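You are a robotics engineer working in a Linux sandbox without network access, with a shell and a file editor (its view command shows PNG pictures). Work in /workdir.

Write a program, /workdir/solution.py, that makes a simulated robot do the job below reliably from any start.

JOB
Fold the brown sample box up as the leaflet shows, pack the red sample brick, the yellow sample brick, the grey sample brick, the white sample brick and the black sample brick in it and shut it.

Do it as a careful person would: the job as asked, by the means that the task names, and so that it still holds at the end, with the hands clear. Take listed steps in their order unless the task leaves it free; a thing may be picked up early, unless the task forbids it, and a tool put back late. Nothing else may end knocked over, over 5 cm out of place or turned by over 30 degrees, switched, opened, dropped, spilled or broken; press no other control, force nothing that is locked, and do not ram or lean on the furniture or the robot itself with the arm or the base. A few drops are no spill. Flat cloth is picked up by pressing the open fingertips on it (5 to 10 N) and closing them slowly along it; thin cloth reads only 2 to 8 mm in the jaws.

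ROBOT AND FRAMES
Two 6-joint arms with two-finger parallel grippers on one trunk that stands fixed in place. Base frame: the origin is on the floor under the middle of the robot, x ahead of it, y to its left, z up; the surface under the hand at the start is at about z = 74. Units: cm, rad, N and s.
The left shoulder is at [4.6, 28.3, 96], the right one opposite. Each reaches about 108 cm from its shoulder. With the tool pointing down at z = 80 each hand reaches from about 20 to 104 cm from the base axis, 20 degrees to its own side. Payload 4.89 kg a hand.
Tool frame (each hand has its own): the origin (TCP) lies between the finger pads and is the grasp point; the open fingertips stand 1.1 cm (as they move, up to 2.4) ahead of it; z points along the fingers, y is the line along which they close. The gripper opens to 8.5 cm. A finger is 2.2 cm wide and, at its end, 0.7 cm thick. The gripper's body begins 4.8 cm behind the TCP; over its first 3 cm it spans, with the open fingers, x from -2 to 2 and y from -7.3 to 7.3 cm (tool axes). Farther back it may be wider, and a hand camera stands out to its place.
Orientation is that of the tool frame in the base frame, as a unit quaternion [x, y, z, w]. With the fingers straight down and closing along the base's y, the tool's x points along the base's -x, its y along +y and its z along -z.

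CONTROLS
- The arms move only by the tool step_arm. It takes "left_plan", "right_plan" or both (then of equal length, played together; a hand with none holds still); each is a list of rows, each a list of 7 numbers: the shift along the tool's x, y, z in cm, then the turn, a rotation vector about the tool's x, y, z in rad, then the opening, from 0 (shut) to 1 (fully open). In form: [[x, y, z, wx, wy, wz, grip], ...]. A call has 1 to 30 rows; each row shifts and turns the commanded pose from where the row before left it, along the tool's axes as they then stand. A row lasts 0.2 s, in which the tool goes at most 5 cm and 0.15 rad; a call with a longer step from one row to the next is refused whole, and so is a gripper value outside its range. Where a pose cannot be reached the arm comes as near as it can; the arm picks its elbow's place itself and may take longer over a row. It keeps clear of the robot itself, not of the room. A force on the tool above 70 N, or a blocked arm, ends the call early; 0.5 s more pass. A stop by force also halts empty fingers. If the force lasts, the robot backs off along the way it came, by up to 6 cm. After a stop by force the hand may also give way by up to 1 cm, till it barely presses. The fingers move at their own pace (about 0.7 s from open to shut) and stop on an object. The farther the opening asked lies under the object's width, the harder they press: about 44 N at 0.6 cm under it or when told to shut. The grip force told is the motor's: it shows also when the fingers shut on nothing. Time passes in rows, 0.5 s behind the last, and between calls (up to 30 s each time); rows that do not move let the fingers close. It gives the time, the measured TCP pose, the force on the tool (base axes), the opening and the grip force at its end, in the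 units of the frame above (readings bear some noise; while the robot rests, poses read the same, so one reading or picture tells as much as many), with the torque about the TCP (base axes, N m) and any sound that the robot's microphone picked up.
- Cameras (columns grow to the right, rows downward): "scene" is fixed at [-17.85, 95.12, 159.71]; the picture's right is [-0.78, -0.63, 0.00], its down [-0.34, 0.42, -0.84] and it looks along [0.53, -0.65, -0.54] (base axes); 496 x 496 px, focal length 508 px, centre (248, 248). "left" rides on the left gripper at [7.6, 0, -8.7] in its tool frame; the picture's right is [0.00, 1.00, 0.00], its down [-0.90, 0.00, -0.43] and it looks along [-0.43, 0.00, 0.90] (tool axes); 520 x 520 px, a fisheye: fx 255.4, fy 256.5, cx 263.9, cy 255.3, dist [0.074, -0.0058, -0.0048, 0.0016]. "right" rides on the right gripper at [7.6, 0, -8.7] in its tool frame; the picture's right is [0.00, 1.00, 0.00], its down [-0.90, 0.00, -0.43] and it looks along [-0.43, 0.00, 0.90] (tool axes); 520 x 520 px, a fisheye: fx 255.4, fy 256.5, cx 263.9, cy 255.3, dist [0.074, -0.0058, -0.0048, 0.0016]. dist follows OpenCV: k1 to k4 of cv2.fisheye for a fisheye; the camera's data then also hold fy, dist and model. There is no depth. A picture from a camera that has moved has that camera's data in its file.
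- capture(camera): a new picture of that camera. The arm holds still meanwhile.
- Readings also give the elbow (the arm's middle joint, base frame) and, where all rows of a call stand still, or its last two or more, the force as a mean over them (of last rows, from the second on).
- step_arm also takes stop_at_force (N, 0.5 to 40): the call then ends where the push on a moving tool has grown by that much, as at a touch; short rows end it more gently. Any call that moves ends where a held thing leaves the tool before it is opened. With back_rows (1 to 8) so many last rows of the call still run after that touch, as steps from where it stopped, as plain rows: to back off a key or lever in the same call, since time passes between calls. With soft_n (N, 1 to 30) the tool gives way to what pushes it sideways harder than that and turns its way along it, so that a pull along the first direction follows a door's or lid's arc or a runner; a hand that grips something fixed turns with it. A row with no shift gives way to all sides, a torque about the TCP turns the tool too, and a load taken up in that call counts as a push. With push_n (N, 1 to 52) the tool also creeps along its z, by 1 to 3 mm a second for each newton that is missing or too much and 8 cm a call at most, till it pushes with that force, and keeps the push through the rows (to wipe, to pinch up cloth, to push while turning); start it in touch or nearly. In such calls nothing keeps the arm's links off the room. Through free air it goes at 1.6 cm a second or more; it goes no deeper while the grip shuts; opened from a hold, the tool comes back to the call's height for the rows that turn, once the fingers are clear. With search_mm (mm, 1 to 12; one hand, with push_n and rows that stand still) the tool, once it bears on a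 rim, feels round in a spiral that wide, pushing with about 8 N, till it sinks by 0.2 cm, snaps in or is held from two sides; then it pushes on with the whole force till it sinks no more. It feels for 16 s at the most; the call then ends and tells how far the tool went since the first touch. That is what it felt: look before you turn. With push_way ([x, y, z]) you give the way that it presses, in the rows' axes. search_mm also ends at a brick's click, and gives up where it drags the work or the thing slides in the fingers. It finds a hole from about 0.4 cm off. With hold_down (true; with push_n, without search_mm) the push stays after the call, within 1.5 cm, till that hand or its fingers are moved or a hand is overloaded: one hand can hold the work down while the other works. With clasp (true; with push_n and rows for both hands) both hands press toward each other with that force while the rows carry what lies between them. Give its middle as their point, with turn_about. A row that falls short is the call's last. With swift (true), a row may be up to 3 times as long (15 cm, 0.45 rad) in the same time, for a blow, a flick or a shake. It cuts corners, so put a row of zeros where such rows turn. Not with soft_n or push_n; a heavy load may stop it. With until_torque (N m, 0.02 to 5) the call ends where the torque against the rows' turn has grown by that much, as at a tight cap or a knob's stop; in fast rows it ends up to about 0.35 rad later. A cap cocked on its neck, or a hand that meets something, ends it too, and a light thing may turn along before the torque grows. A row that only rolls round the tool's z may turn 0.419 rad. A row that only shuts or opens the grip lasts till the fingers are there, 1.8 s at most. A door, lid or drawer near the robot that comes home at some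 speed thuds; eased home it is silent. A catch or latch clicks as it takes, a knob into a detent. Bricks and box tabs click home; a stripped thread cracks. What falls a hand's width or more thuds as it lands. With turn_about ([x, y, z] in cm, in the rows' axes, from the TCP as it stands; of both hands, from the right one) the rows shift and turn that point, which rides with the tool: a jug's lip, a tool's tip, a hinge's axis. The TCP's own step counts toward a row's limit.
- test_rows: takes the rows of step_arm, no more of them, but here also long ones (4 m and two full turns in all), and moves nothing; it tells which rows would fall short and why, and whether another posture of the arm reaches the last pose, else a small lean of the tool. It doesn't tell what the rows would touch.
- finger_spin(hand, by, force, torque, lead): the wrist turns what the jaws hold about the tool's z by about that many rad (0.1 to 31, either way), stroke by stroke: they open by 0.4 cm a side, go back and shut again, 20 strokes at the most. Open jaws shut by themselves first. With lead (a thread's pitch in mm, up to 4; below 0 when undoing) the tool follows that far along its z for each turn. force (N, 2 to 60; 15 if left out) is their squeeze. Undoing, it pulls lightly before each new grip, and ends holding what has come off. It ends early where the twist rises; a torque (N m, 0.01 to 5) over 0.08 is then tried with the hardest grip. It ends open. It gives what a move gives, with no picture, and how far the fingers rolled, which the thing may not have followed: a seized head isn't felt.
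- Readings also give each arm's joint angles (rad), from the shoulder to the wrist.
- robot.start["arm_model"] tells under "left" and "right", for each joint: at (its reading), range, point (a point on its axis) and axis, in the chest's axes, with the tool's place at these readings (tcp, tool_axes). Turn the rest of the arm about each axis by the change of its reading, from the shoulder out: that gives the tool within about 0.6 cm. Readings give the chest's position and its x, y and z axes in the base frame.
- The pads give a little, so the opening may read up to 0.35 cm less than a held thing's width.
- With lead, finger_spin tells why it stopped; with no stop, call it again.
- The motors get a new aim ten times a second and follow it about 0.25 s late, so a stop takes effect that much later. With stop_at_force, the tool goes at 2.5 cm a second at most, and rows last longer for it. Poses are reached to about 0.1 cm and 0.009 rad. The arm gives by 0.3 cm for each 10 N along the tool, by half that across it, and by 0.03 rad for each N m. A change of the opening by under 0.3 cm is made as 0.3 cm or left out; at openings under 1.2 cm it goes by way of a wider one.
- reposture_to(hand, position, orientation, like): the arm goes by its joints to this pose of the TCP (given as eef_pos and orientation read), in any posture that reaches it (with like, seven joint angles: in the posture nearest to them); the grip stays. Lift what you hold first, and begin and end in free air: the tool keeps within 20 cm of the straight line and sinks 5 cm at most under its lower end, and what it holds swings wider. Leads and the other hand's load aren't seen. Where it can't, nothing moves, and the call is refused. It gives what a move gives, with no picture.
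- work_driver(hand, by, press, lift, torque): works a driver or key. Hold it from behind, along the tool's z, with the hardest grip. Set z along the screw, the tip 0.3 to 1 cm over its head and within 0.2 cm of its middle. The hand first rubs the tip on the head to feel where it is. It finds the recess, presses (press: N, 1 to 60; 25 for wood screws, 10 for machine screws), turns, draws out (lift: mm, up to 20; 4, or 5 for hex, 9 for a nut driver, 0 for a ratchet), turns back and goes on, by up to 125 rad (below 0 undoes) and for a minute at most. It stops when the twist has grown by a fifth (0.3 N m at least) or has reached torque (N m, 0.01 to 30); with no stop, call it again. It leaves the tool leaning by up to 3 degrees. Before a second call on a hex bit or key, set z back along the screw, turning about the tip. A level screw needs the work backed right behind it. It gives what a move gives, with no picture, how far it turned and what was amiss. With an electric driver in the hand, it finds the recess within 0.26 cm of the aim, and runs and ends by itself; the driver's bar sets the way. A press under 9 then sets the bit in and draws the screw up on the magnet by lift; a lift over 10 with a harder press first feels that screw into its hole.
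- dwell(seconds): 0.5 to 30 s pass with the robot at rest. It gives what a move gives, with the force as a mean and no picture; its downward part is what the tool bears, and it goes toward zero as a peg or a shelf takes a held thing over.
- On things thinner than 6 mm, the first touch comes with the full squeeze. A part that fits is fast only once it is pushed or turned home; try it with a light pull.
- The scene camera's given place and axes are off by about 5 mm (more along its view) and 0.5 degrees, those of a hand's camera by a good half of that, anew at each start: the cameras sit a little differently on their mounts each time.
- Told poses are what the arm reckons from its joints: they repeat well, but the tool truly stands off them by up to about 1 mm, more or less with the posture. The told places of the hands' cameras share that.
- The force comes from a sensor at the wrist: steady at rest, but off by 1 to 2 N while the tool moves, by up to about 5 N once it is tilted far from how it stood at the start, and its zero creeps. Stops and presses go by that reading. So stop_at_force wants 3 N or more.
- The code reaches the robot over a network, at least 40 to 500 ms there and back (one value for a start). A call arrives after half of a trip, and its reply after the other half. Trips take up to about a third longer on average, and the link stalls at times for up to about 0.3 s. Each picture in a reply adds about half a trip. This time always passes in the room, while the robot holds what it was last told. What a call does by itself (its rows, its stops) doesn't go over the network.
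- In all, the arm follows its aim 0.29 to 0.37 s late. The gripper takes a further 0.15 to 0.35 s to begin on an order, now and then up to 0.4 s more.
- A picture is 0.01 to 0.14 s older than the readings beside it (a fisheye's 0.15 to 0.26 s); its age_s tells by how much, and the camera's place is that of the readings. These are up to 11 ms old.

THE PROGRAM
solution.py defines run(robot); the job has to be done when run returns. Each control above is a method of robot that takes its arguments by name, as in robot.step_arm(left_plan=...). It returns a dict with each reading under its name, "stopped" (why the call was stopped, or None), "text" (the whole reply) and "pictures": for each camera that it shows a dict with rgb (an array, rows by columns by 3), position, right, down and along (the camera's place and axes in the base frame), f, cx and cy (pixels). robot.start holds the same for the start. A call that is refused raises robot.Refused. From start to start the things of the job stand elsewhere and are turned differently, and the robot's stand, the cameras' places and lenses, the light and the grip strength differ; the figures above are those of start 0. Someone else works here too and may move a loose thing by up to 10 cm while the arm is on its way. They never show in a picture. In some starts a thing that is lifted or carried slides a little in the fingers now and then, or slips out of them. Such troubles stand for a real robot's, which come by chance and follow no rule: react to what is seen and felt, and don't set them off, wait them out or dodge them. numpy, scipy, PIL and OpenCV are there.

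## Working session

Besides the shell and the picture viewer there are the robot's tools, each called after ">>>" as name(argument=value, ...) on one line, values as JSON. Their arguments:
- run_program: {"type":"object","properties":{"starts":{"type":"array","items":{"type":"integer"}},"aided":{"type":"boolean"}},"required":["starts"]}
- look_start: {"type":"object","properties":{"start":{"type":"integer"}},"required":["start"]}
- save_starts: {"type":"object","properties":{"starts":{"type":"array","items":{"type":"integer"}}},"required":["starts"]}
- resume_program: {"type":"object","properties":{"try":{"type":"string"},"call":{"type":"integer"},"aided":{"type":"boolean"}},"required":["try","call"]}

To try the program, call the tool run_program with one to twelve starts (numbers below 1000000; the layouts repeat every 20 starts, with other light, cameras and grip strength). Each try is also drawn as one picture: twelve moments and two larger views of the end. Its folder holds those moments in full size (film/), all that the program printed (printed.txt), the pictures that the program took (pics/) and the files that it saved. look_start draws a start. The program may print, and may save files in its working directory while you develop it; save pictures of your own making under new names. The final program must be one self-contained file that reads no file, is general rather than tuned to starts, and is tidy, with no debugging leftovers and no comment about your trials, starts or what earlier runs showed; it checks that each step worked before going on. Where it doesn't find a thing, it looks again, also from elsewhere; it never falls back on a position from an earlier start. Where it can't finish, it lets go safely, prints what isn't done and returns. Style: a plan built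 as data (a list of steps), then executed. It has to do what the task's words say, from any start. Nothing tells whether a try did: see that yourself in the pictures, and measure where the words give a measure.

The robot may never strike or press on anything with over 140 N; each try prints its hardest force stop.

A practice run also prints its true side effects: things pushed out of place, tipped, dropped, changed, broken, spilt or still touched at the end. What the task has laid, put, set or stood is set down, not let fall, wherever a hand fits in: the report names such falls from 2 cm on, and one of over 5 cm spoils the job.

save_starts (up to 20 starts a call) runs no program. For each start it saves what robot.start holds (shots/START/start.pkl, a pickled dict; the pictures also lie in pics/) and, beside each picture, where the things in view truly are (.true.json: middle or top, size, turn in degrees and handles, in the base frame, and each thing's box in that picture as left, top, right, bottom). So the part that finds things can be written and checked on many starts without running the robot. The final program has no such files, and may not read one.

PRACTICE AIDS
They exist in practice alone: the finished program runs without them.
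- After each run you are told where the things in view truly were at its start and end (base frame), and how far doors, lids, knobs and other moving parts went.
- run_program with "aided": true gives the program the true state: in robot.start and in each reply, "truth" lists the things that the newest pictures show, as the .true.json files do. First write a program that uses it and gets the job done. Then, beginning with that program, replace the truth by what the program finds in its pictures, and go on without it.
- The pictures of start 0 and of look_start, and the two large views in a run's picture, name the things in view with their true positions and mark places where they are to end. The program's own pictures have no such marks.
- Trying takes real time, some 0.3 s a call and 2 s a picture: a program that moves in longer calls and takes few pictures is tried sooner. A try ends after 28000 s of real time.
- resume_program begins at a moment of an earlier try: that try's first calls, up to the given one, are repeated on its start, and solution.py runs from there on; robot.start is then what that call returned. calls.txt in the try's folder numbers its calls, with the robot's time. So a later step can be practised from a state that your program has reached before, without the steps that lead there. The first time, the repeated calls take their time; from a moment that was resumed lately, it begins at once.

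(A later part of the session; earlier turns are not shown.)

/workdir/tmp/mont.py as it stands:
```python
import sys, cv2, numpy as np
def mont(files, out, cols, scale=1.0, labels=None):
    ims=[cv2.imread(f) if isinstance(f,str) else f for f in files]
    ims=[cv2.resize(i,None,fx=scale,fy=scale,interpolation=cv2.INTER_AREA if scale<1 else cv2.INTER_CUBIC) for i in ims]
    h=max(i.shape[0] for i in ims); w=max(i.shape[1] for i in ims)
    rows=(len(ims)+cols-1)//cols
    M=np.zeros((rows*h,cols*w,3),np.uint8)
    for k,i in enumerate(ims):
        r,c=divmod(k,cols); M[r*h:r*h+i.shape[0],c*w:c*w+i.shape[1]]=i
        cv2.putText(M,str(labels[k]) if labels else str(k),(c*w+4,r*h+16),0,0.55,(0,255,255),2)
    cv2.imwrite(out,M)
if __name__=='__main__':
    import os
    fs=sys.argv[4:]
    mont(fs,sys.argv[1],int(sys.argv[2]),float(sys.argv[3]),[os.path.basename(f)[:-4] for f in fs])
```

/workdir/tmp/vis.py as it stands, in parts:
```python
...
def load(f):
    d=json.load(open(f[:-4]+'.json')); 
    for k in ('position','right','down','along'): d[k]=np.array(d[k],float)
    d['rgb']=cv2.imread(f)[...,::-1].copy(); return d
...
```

>>> run_program(starts=[3], aided=true)

```text
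start 3: the program ran to its end; ended at 31 s after 27 calls; force stops 0; side effects: sample box is still touched; picture: runs/004_start3/film.png
truly, at the start (base frame, cm): brown sample box middle [48.6, -4.0, 74.1], turned -88.0 degrees; red sample brick middle [54.6, -27.9, 74.9], turned 36.0 degrees; brown sample box inside top [48.8, -4.0, 74.3], turned -88.0 degrees; yellow sample brick middle [44.5, -26.2, 74.9], turned 2.0 degrees; grey sample brick middle [63.9, -21.0, 74.9], turned -35.0 degrees; white sample brick middle [55.2, 24.6, 74.9], turned 44.0 degrees; black sample brick middle [46.6, 21.9, 74.9], turned -162.0 degrees; leaflet middle [76.5, 35.3, 87.3], turned -101.0 degrees; brown sample box left lid wing middle [67.6, 7.6, 74.1], turned to 0.0 degrees (shut 90.0, open 0.0); brown sample box left back ear middle [57.9, 8.3, 74.1], turned to 0.0 degrees (shut 90.0, open 0.0); brown sample box right back ear middle [58.7, -15.7, 74.1], turned to 0.0 degrees (shut 90.0, open 0.0); brown sample box right side middle [49.0, -16.0, 74.1], turned to 0.0 degrees (shut 90.0, open 0.0); brown sample box left side middle [48.2, 8.0, 74.1], turned to 0.0 degrees (shut 90.0, open 0.0); brown sample box right lid wing middle [68.3, -14.4, 74.1], turned to 0.0 degrees (shut 90.0, open 0.0); brown sample box lid middle [67.6, -3.4, 74.1], turned to 0.0 degrees (shut 90.0, open 0.0); brown sample box right front ear middle [39.0, -16.4, 74.1], turned to -0.0 degrees (shut 90.0, open 0.0)
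truly, at the end (base frame, cm): brown sample box middle [48.6, -4.0, 74.1], turned -88.0 degrees; red sample brick middle [54.6, -27.9, 74.9], turned 36.0 degrees; brown sample box inside top [48.8, -4.0, 74.3], turned -88.0 degrees; yellow sample brick middle [44.5, -26.2, 74.9], turned 2.0 degrees; grey sample brick middle [63.9, -21.0, 74.9], turned -35.0 degrees; white sample brick middle [55.2, 24.6, 74.9], turned 44.0 degrees; brown sample box right side middle [49.0, -16.0, 74.1], turned to 0.0 degrees (shut 90.0, open 0.0); brown sample box left side middle [48.2, 8.0, 74.1], turned to 0.0 degrees (shut 90.0, open 0.0); brown sample box front wall middle [38.9, -4.4, 74.1], turned to 0.0 degrees (shut 90.0, open 0.0); brown sample box back wall middle [58.4, -3.7, 74.1], turned to 0.0 degrees (shut 90.0, open 0.0); brown sample box right back ear middle [58.7, -15.7, 74.2], turned to 0.0 degrees (shut 90.0, open 0.0); brown sample box right front ear middle [39.0, -16.4, 74.2], turned to 0.0 degrees (shut 90.0, open 0.0); brown sample box left back ear middle [57.9, 8.3, 74.1], turned to 0.0 degrees (shut 90.0, open 0.0); brown sample box left front ear middle [38.2, 7.6, 74.2], turned to 0.0 degrees (shut 90.0, open 0.0); brown sample box wall top middle [36.2, -4.5, 74.2], turned to -0.0 degrees (shut 90.0, open 0.0); brown sample box inner wall middle [33.5, -4.5, 74.2], turned to -0.0 degrees (shut 90.0, open 0.0)
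truly, parts that move: brown sample box left lid wing turns from 90 (shut) to 0 (open) degrees: 0 at the start, 0 to 0 on the way, 0 at the end; brown sample box left back ear turns from 90 (shut) to 0 (open) degrees: 0 at the start, 0 to 0 on the way, 0 at the end; brown sample box right back ear turns from 90 (shut) to 0 (open) degrees: 0 at the start, 0 to 0 on the way, 0 at the end; brown sample box right side turns from 90 (shut) to 0 (open) degrees: 0 at the start, 0 to 0 on the way, 0 at the end; brown sample box left side turns from 90 (shut) to 0 (open) degrees: 0 at the start, 0 to 0 on the way, 0 at the end; brown sample box right lid wing turns from 90 (shut) to 0 (open) degrees: 0 at the start, 0 to 0 on the way, 0 at the end; brown sample box lid turns from 90 (shut) to 0 (open) degrees: 0 at the start, 0 to 0 on the way, 0 at the end; brown sample box right front ear turns from 90 (shut) to 0 (open) degrees: -0 at the start, -0 to -0 on the way, 0 at the end
ll pressing with: 15
left_ft_torque: [-0.28, 0.02, -0.02]
left_opening: 0.0
left_finger_force: 15.8
left_joint angles: [0.387, 0.583, 0.0, 2.091, 2.866, 1.171, 0.459]
left_elbow: [27.4, 32.51, 131.49]
right_eef_pos: [56.46, -25.83, 104.8]
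right_orientation: [0.0, 1.0, 0.0, 0.0]
right_contact_force: [-0.1, 0.0, -1.0]
right_mean force: [-0.16, 0.22, -0.55]
right_ft_torque: [-0.01, -0.02, -0.01]
right_opening: 8.52
right_finger_force: 0.0
right_joint angles: [0.054, 0.077, 0.0, 1.737, 1.812, 1.571, 0.054]
right_elbow: [9.21, -41.1, 138.42]
left joints allow a turn about the tool's z of: [3.491, -2.443]
chest position: [-0.01, 0.01, 95.99]
chest axes: [[1.0, 0.0, 0.0003], [0.0, 1.0, 0.0], [-0.0003, 0.0, 1.0]]
7s L hold l:[-3.04 -0.    0.38] F[-3.5 -2.1 14.4]  box=[0.  0.  0.1],-88,t0
9s R above r:[15.54  0.    1.  ] F[-0.5 -0.1 -0.1]  box=[0.  0.  0.1],-88,t0
STOP stopped in row 7 (right hand): the force on the tool changed by as much as was asked; the commanded pose now lies on the row's line, as far along as t
   TEXT stopped in row 7 (right hand): the force on the tool changed by as much as was asked; the commanded pose now lies on the row's line, as far along as the tool got
12s R touch r:[15.61  0.   -0.04] F[ 0.3 -0.8 -0.3]  box=[0.  0.  0.1],-88,t0
13s zero r:[15.61  0.01 -0.02] F[-0.3 -0.5  0.1]  box=[0.  0.  0.1],-88,t0
15s zero r:[15.61  0.   -0.03] F[ 0.2 -0.6  0. ]  box=[0.  0.  0.1],-88,t0
16s R up r:[15.59 -0.    0.1 ] F[-0.1  0.1 -0.3]  box=[0.  0.  0.1],-88,t0
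STOP stopped in row 10 (right hand): the force on the tool changed by as much as was asked; the commanded pose now lies on the row's line, as far along as 
   TEXT stopped in row 10 (right hand): the force on the tool changed by as much as was asked; the commanded pose now lies on the row's line, as far along as the tool got
19s R edge r:[14.78 -0.04  0.24] F[-1.1  0.2  2.2] l:[-3.02  0.01  0.37] F[-3.4 -2.4 15.4]  box=[0.  0.  0.1],-88,t0
20s lift r:[14.76 -0.03  0.27] F[-0.1  0.1 -0.3]  box=[0.  0.  0.1],-88,t0
22s lift r:[14.66  0.06  0.92] F[ 0.2 -0.2 -0.6]  box=[0.  0.  0.1],-88,t0
23s lift r:[14.66  0.03  1.27] F[-0.2  0.1 -0.6]  box=[0.  0.  0.1],-88,t0
25s lift r:[14.42 -0.01  1.61] F[ 0.3 -0.  -1.2]  box=[0.  0.  0.1],-88,t0
26s lift r:[14.09 -0.03  2.35] F[-0.3  0.1 -0.6]  box=[0.  0.  0.1],-88,t0
28s lift r:[13.64  0.01  3.07] F[-0.3 -0.1 -0.6]  box=[0.  0.  0.1],-88,t0
30s lift r:[13.13 -0.01  3.57] F[-0.4  0.4 -0.3]  box=[0.  0.  0.1],-88,t0
30s end  box=[0.  0.  0.1],-88,t0
```

```bash
cd /workdir; d=$(ls -d runs/* | tail -1); cat $d/printed.txt | grep -v -e '^left_' -e '^right_' -e ^chest; python3 tmp/mont.py tmp/a.png 4 0.9 $(ls $d/pics/*.png | tail -n +4)
```

```text
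[0.0, 1.0, 0.0, 0.0]
3s L above l:[-3.01 -0.05  1.55] F[-1.9 -0.2  0.7]  box=[0.  0.  0.1],-88,t0
STOP stopped in row 1 (left hand): the force on the tool changed by as much as was asked; the commanded pose now lies on the row's line, as far along as th
   TEXT stopped in row 1 (left hand): the force on the tool changed by as much as was asked; the commanded pose now lies on the row's line, as far along as the tool got
5s L touch l:[-3.04  0.02  0.48] F[-2.2  0.5  1.6]  box=[0.  0.  0.1],-88,t0
clock: 6.8
left joints allow a turn about the tool's z of: [3.491, -2.443]
7s L hold l:[-3.04 -0.    0.38] F[-3.5 -2.1 14.4]  box=[0.  0.  0.1],-88,t0
9s R above r:[15.54  0.    1.  ] F[-0.5 -0.1 -0.1]  box=[0.  0.  0.1],-88,t0
STOP stopped in row 7 (right hand): the force on the tool changed by as much as was asked; the commanded pose now lies on the row's line, as far along as t
   TEXT stopped in row 7 (right hand): the force on the tool changed by as much as was asked; the commanded pose now lies on the row's line, as far along as the tool got
12s R touch r:[15.61  0.   -0.04] F[ 0.3 -0.8 -0.3]  box=[0.  0.  0.1],-88,t0
13s zero r:[15.61  0.01 -0.02] F[-0.3 -0.5  0.1]  box=[0.  0.  0.1],-88,t0
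15s zero r:[15.61  0.   -0.03] F[ 0.2 -0.6  0. ]  box=[0.  0.  0.1],-88,t0
16s R up r:[15.59 -0.    0.1 ] F[-0.1  0.1 -0.3]  box=[0.  0.  0.1],-88,t0
STOP stopped in row 10 (right hand): the force on the tool changed by as much as was asked; the commanded pose now lies on the row's line, as far along as 
   TEXT stopped in row 10 (right hand): the force on the tool changed by as much as was asked; the commanded pose now lies on the row's line, as far along as the tool got
19s R edge r:[14.78 -0.04  0.24] F[-1.1  0.2  2.2] l:[-3.02  0.01  0.37] F[-3.4 -2.4 15.4]  box=[0.  0.  0.1],-88,t0
20s lift r:[14.76 -0.03  0.27] F[-0.1  0.1 -0.3]  box=[0.  0.  0.1],-88,t0
22s lift r:[14.66  0.06  0.92] F[ 0.2 -0.2 -0.6]  box=[0.  0.  0.1],-88,t0
23s lift r:[14.66  0.03  1.27] F[-0.2  0.1 -0.6]  box=[0.  0.  0.1],-88,t0
25s lift r:[14.42 -0.01  1.61] F[ 0.3 -0.  -1.2]  box=[0.  0.  0.1],-88,t0
26s lift r:[14.09 -0.03  2.35] F[-0.3  0.1 -0.6]  box=[0.  0.  0.1],-88,t0
28s lift r:[13.64  0.01  3.07] F[-0.3 -0.1 -0.6]  box=[0.  0.  0.1],-88,t0
30s lift r:[13.13 -0.01  3.57] F[-0.4  0.4 -0.3]  box=[0.  0.  0.1],-88,t0
30s end  box=[0.  0.  0.1],-88,t0
```

View /workdir/tmp/a.png

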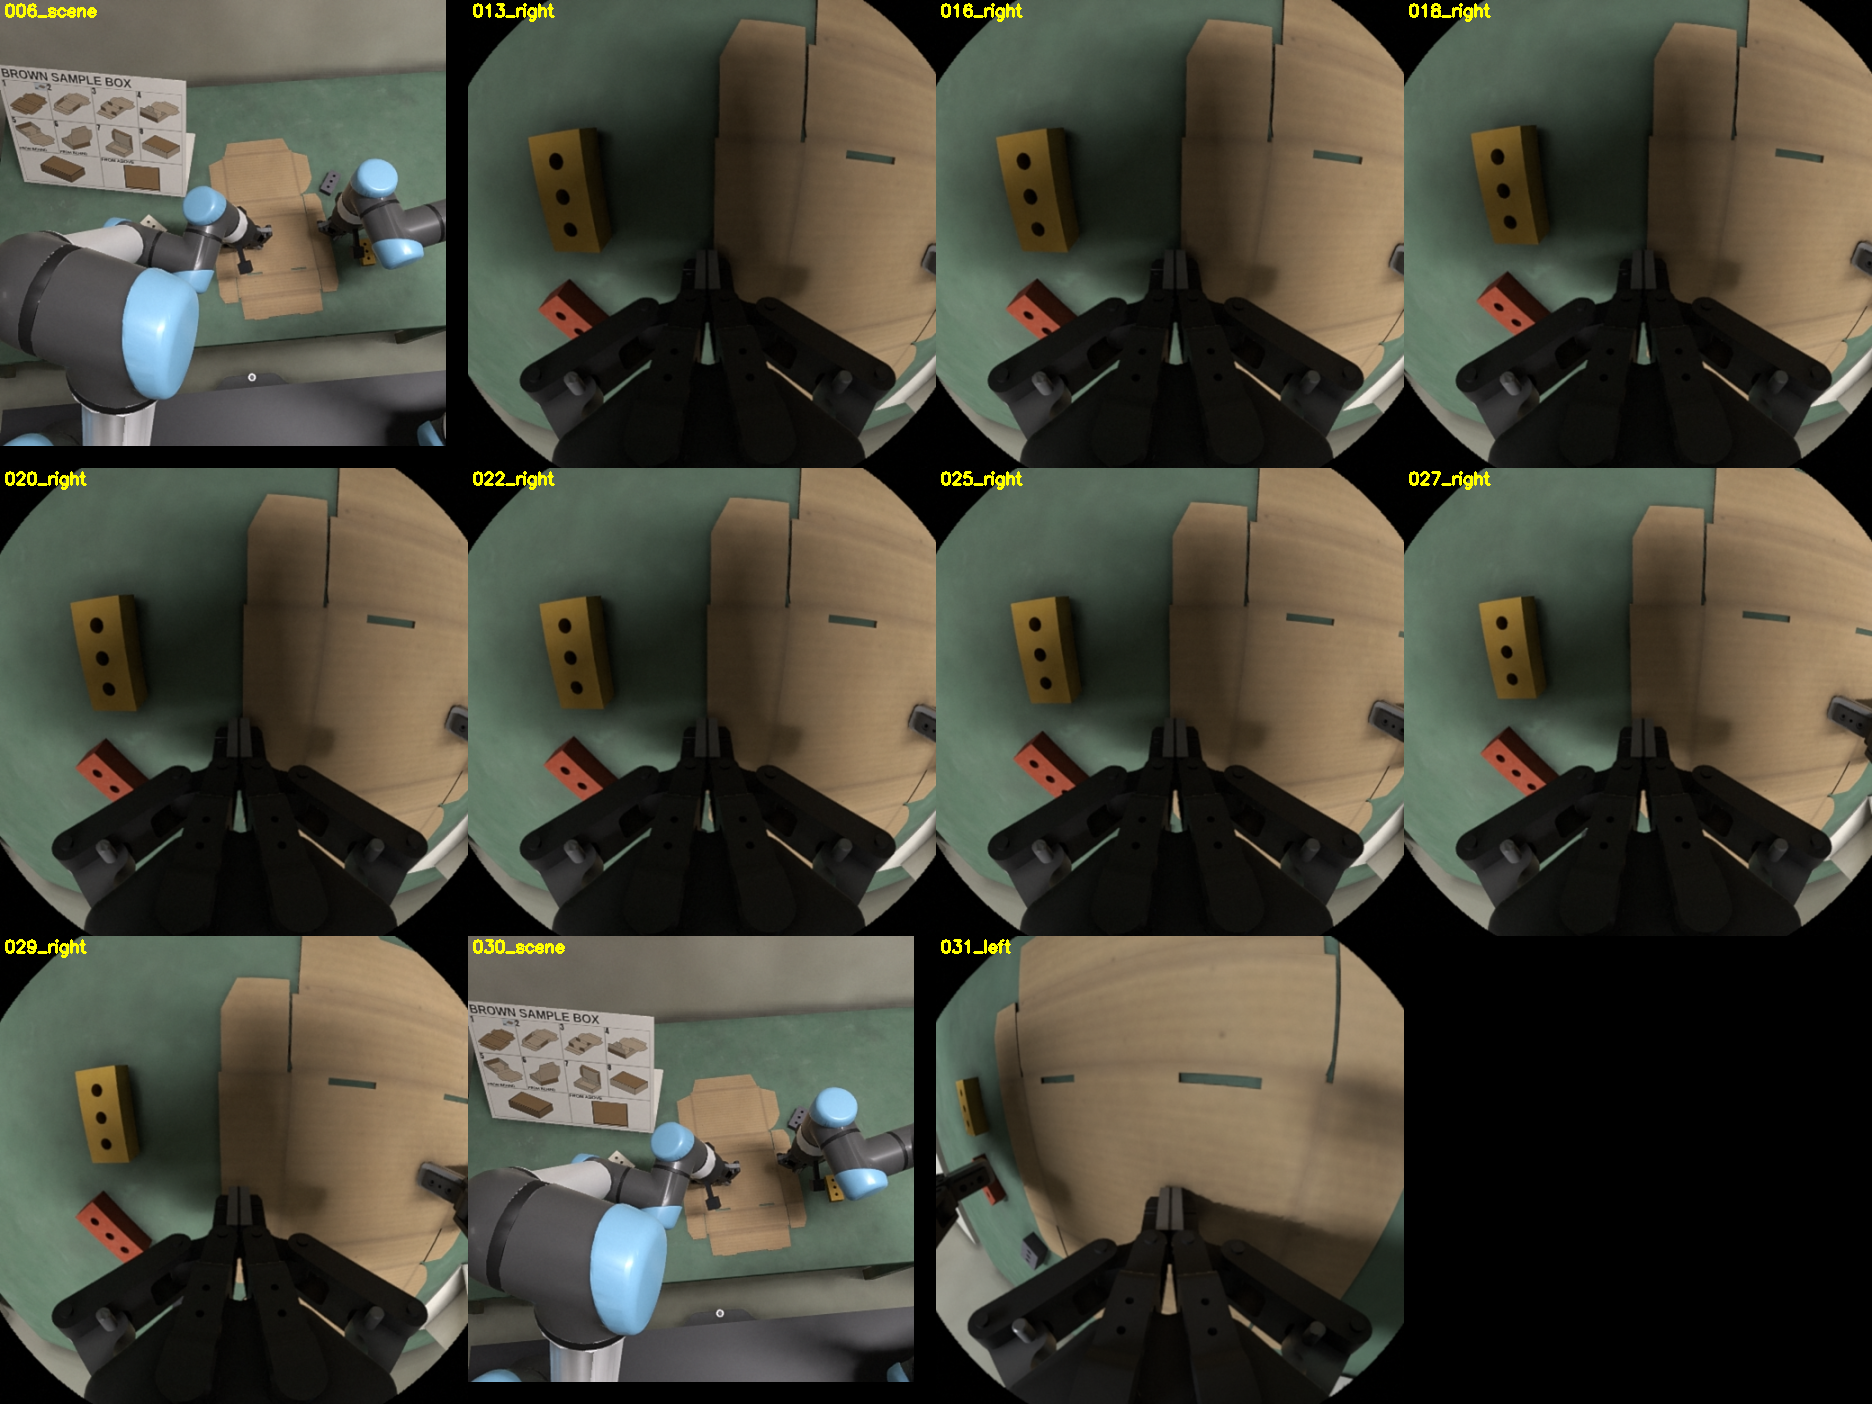

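View /workdir/runs/004_start3/film.png

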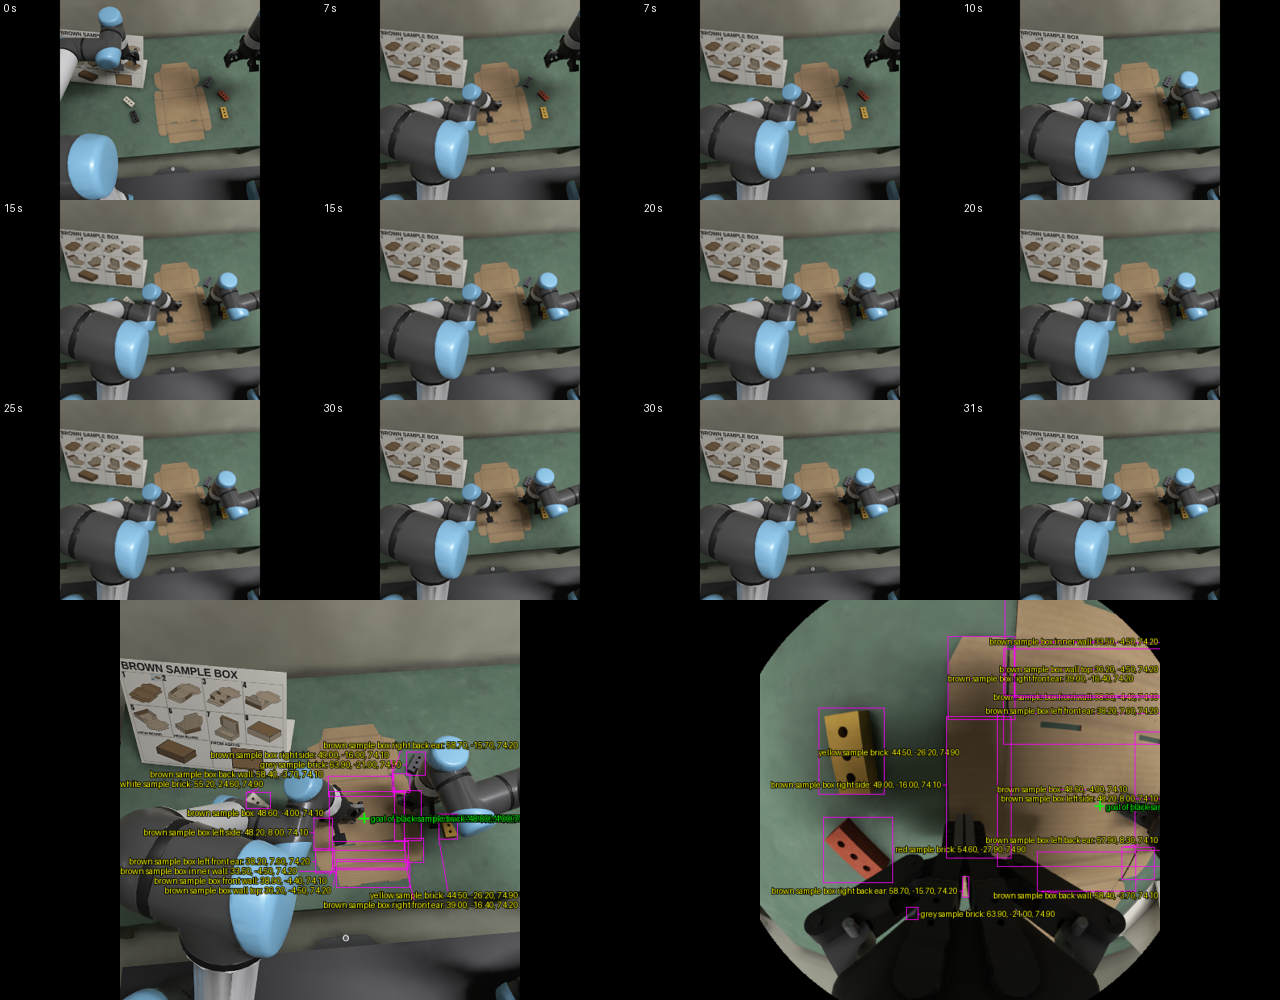

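>>> save_starts(starts=[23,43,63,83,103,123,143,163,183,203,223])

```text
shots/23: start.pkl, pics/000_scene.true.json, pics/000_right.true.json, pics/000_left.true.json
shots/43: start.pkl, pics/000_scene.true.json, pics/000_right.true.json, pics/000_left.true.json
shots/63: start.pkl, pics/000_scene.true.json, pics/000_right.true.json, pics/000_left.true.json
shots/83: start.pkl, pics/000_scene.true.json, pics/000_right.true.json, pics/000_left.true.json
shots/103: start.pkl, pics/000_scene.true.json, pics/000_right.true.json, pics/000_left.true.json
shots/123: start.pkl, pics/000_scene.true.json, pics/000_right.true.json, pics/000_left.true.json
shots/143: start.pkl, pics/000_scene.true.json, pics/000_right.true.json, pics/000_left.true.json
shots/163: start.pkl, pics/000_scene.true.json, pics/000_right.true.json, pics/000_left.true.json
shots/183: start.pkl, pics/000_scene.true.json, pics/000_right.true.json, pics/000_left.true.json
shots/203: start.pkl, pics/000_scene.true.json, pics/000_right.true.json, pics/000_left.true.json
shots/223: start.pkl, pics/000_scene.true.json, pics/000_right.true.json, pics/000_left.true.json
```

```bash
cd /workdir; python3 - <<'E'
import pickle
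for s in [3,23,43,63,83,103,123,143,163,183,203,223]:
    d=pickle.load(open(f'shots/{s}/start.pkl','rb'))
    print(s,d['left_eef_pos'],d['right_eef_pos'],d['pictures']['scene']['position'],d['pictures']['scene']['f'],d['pictures']['left']['f'],d['pictures']['left']['cx'],d['pictures']['left']['dist'])
E
```

```text
3 [64.73, 23.3, 98.44] [56.49, -25.83, 104.78] [ 13.87  10.95 176.23] 489.7 255.4 263.9 [ 0.074  -0.0058 -0.0048  0.0016]
23 [55.45, 23.07, 100.94] [65.88, -30.55, 103.78] [ 31.83  82.43 145.91] 494.4 255.4 263.9 [ 0.074  -0.0058 -0.0048  0.0016]
43 [65.21, 26.6, 103.29] [67.19, -37.88, 105.86] [  7.79  78.6  137.44] 445.6 255.4 263.9 [ 0.074  -0.0058 -0.0048  0.0016]
63 [63.98, 16.99, 99.77] [65.95, -30.74, 101.62] [ 17.92  28.24 175.98] 463.5 255.4 263.9 [ 0.074  -0.0058 -0.0048  0.0016]
83 [68.48, 20.54, 101.26] [59.29, -32.9, 99.7] [  3.53 -20.54 166.17] 442.6 255.4 263.9 [ 0.074  -0.0058 -0.0048  0.0016]
103 [54.3, 13.83, 99.73] [56.56, -26.63, 105.5] [  1.9  102.55 164.48] 667.3 255.4 263.9 [ 0.074  -0.0058 -0.0048  0.0016]
123 [56.48, 22.83, 101.4] [60.88, -37.13, 102.32] [ 15.82  78.12 144.35] 451.5 255.4 263.9 [ 0.074  -0.0058 -0.0048  0.0016]
143 [58.5, 17.99, 102.12] [69.16, -40.02, 101.09] [ -9.02 107.82 215.5 ] 681.4 255.4 263.9 [ 0.074  -0.0058 -0.0048  0.0016]
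163 [54.34, 13.71, 103.27] [65.72, -32.65, 99.44] [ 33.96  86.85 140.33] 490.9 255.4 263.9 [ 0.074  -0.0058 -0.0048  0.0016]
183 [68.23, 27.57, 98.54] [52.72, -28.31, 102.8] [ -5.61 138.23 183.49] 681.4 255.4 263.9 [ 0.074  -0.0058 -0.0048  0.0016]
203 [66.44, 21.62, 100.47] [53.3, -31.66, 101.89] [ 33.78  87.84 138.58] 488.7 255.4 263.9 [ 0.074  -0.0058 -0.0048  0.0016]
223 [53.13, 17.93, 103.88] [53.88, -25.32, 98.54] [  6.6  114.3  214.94] 681.4 255.4 263.9 [ 0.074  -0.0058 -0.0048  0.0016]
```

```bash
cd /workdir; cat > dev/lib1.py <<'E'
import numpy as np, cv2, time
from scipy.spatial.transform import Rotation as Rot
np.set_printoptions(precision=2,suppress=True,linewidth=200)
A=lambda *v: np.array(v,float)
def unit(v):
    v=np.asarray(v,float); return v/np.linalg.norm(v)
def frame(z,y):
    z=unit(z); y=np.asarray(y,float); y=unit(y-z*(y@z)); return np.column_stack([np.cross(y,z),y,z])
def rot(axis,deg): return Rot.from_rotvec(unit(axis)*np.radians(deg)).as_matrix()
def tipz(w): return 2.43-5.715*(1-np.sqrt(1-((w/2-0.6)/5.715)**2))
SHORT={'right side':'Rs','left side':'Ls','right front ear':'RFe','left front ear':'LFe','right back ear':'RBe','left back ear':'LBe','front wall':'Fw','wall top':'Wt','inner wall':'Iw','back wall':'Bw','lid':'Lid','left lid wing':'Lw','right lid wing':'Rw','lid flap':'Fl'}
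VAR={64.73:0,55.45:1,65.21:2,63.98:3,68.48:4,54.3:5,56.48:6,58.5:7,54.34:8,68.23:9,66.44:10,53.13:11}
H=('left','right')
class Bot:
    def __init__(s,robot):
        s.r=robot; s.last=robot.start; s.T={}; s.t0=time.time()
        s.var=VAR.get(robot.start['left_eef_pos'][0],0)
        s.note(robot.start)
        s.cmd={}; s.off={h:A(0,0,2.4) for h in H}; s.w={h:s.last[h+'_opening'] for h in H}
        for h in H: s.sync(h)
        if 'brown sample box' not in s.T: s.note(robot.capture(camera='scene'))
        s.setbox()
    def meas(s,h): return A(*s.last[h+'_eef_pos']),Rot.from_quat(s.last[h+'_orientation']).as_matrix()
    def sync(s,h): s.cmd[h]=s.meas(h)
    def note(s,r):
        s.now={t['name']:t for t in r.get('truth',[])}
        s.T.update(s.now)
    def setbox(s):
        b=s.T['brown sample box']; s.c=A(b['centre'][0],b['centre'][1],74.0); s.B=rot((0,0,1),b['yaw'])
    def local(s,pR): return s.B.T@(pR[0]-s.c),s.B.T@pR[1]
    def tip(s,h):
        p,R=s.local(s.meas(h)); return p+R@s.off[h]
    def ctip(s,h):
        p,R=s.local(s.cmd[h]); return p+R@s.off[h]
    def R(s,h): return s.local(s.cmd[h])[1]
    def use(s,h,w,side=0):
        s.w[h]=w; s.off[h]=A(0,side*w/2,tipz(w))
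    def rows(s,h,way,step=4.3,turn=0.14):
        p,R=s.local(s.cmd[h]); out=[]; off=s.off[h]; t=p+R@off
        for wp in way:
            q=np.asarray(wp[0],float); Q=R if len(wp)<2 or wp[1] is None else wp[1]
            if len(wp)>2: s.w[h]=wp[2]
            w=Rot.from_matrix(R.T@Q).as_rotvec()
            n=max(1,int(np.ceil(max(np.linalg.norm(q-t)/step,np.linalg.norm(w)/turn)-1e-6)))
            d=(q-t)/n
            for i in range(n):
                R2=R@Rot.from_rotvec(w/n).as_matrix(); t=t+d; p2=t-R2@off
                out.append([*map(float,R.T@(p2-p)),*map(float,w/n),float(np.clip(s.w[h]/8.5,0,1))])
                R=R2; p=p2
        return out
    def play(s,plans,**kw):
        n=max(len(r) for r in plans.values())
        plans={h:r+[[0,0,0,0,0,0,r[-1][6]]]*(n-len(r)) for h,r in plans.items()}
        for i in range(0,n,30):
            s.last=s.r.step_arm(**{h+'_plan':r[i:i+30] for h,r in plans.items()},**kw); s.note(s.last)
            for h,r in plans.items():
                p,R=s.cmd[h]
                for row in r[i:i+30]:
                    p=p+R@A(*row[:3]); R=R@Rot.from_rotvec(row[3:6]).as_matrix()
                s.cmd[h]=(p,R)
                if s.last['stopped']: s.sync(h)
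                elif 'push_n' in kw:
                    d=R@A(*kw.get('push_way',(0,0,1))); s.cmd[h]=(p+d*((s.meas(h)[0]-p)@d+kw['push_n']*(0.015+0.015*abs(d@R[:,2]))),R)
            for l in s.last['text'].split('\n'):
                if not l.startswith(('left_','right_','chest','clock','left joints','right joints')) and 'as much as was asked' not in l: print('   TEXT',l[:250])
            if s.last['stopped']: break
        return s.last
    def go(s,h,way,step=4.3,turn=0.14,push=None,**kw):
        if push is not None:
            kw['push_n']=float(np.linalg.norm(push)); kw['push_way']=list(map(float,s.R(h).T@unit(push)))
        return s.play({h:s.rows(h,way,step,turn)},**kw)
    def both(s,wl,wr,step=4.3,turn=0.14,**kw):
        return s.play({'left':s.rows('left',wl,step,turn),'right':s.rows('right',wr,step,turn)},**kw)
    def press(s,h,f,n=5,**kw):
        return s.go(h,[(s.ctip(h),)]*n,push=f,**kw)
    def force(s,h): return s.B.T@A(*s.last[h+'_contact_force'])
    def log(s,tag,h=None,cam=None):
        if cam:
            for c in cam.split(): s.note(s.r.capture(camera=c))
        b=s.now.get('brown sample box')
        t=' '.join(f"{SHORT[n[17:]]}={t['now']:.0f}" for n,t in s.now.items() if n[17:] in SHORT and abs(t['now'])>0.5)
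        bb=f"box={(s.B.T@(A(*b['centre'])-s.c)).round(1)},{b['yaw']:.0f},t{b['tilt']}" if b else ''
        print(f"{s.last['clock']:.0f}s/{time.time()-s.t0:.0f}",tag,*([f"{x[0]}:{s.tip(x)} F{s.force(x).round(1)} w{s.last[x+'_opening']}" for x in h.split()] if h else []),t,bb)
E
cat > dev/e4.py <<'E'
def run(robot):
    b=Bot(robot)
    w,phi,F=[(4,12,5),(8,5,5),(4,25,5),(0,0,4)][b.var]
    print('variant',w,phi,F)
    D=frame((0,0,-1),(-1,0,0))
    RL=rot((0,1,0),-25)@D
    RR=rot((0,1,0),phi)@D
    b.use('left',0); b.use('right',w,-1)
    x0=15.2 if w else 15.6
    b.both([((-4,0,12),RL),((-4,0,1.0),RL)],[((x0,0,12),RR),((x0,0,0.8),RR)]); b.log('above','left right',cam='right')
    b.press('left',(0,0,-15),8,hold_down=True); b.log('L hold','left')
    b.press('right',(0,0,-3),8); b.log('R table','right')
    z=b.tip('right')[2]
    b.go('right',[((x0,0,z+0.03),)]); b.log('R up','right')
    b.press('right',(-F,0,0),10); b.log('R edge','right left',cam='right')
    t=b.ctip('right')
    for a in [3,6,10,15,20,30,40,50,60]:
        a=np.radians(a)
        b.go('right',[((b.ctip('right')[0],0,z+4.6*np.sin(a)),)],step=0.1,push=(-F,0,0)); b.log('lift','right')
    b.log('end',cam='right left')
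E
cat dev/lib1.py dev/e4.py > solution.py
```

```text
(no output)
```

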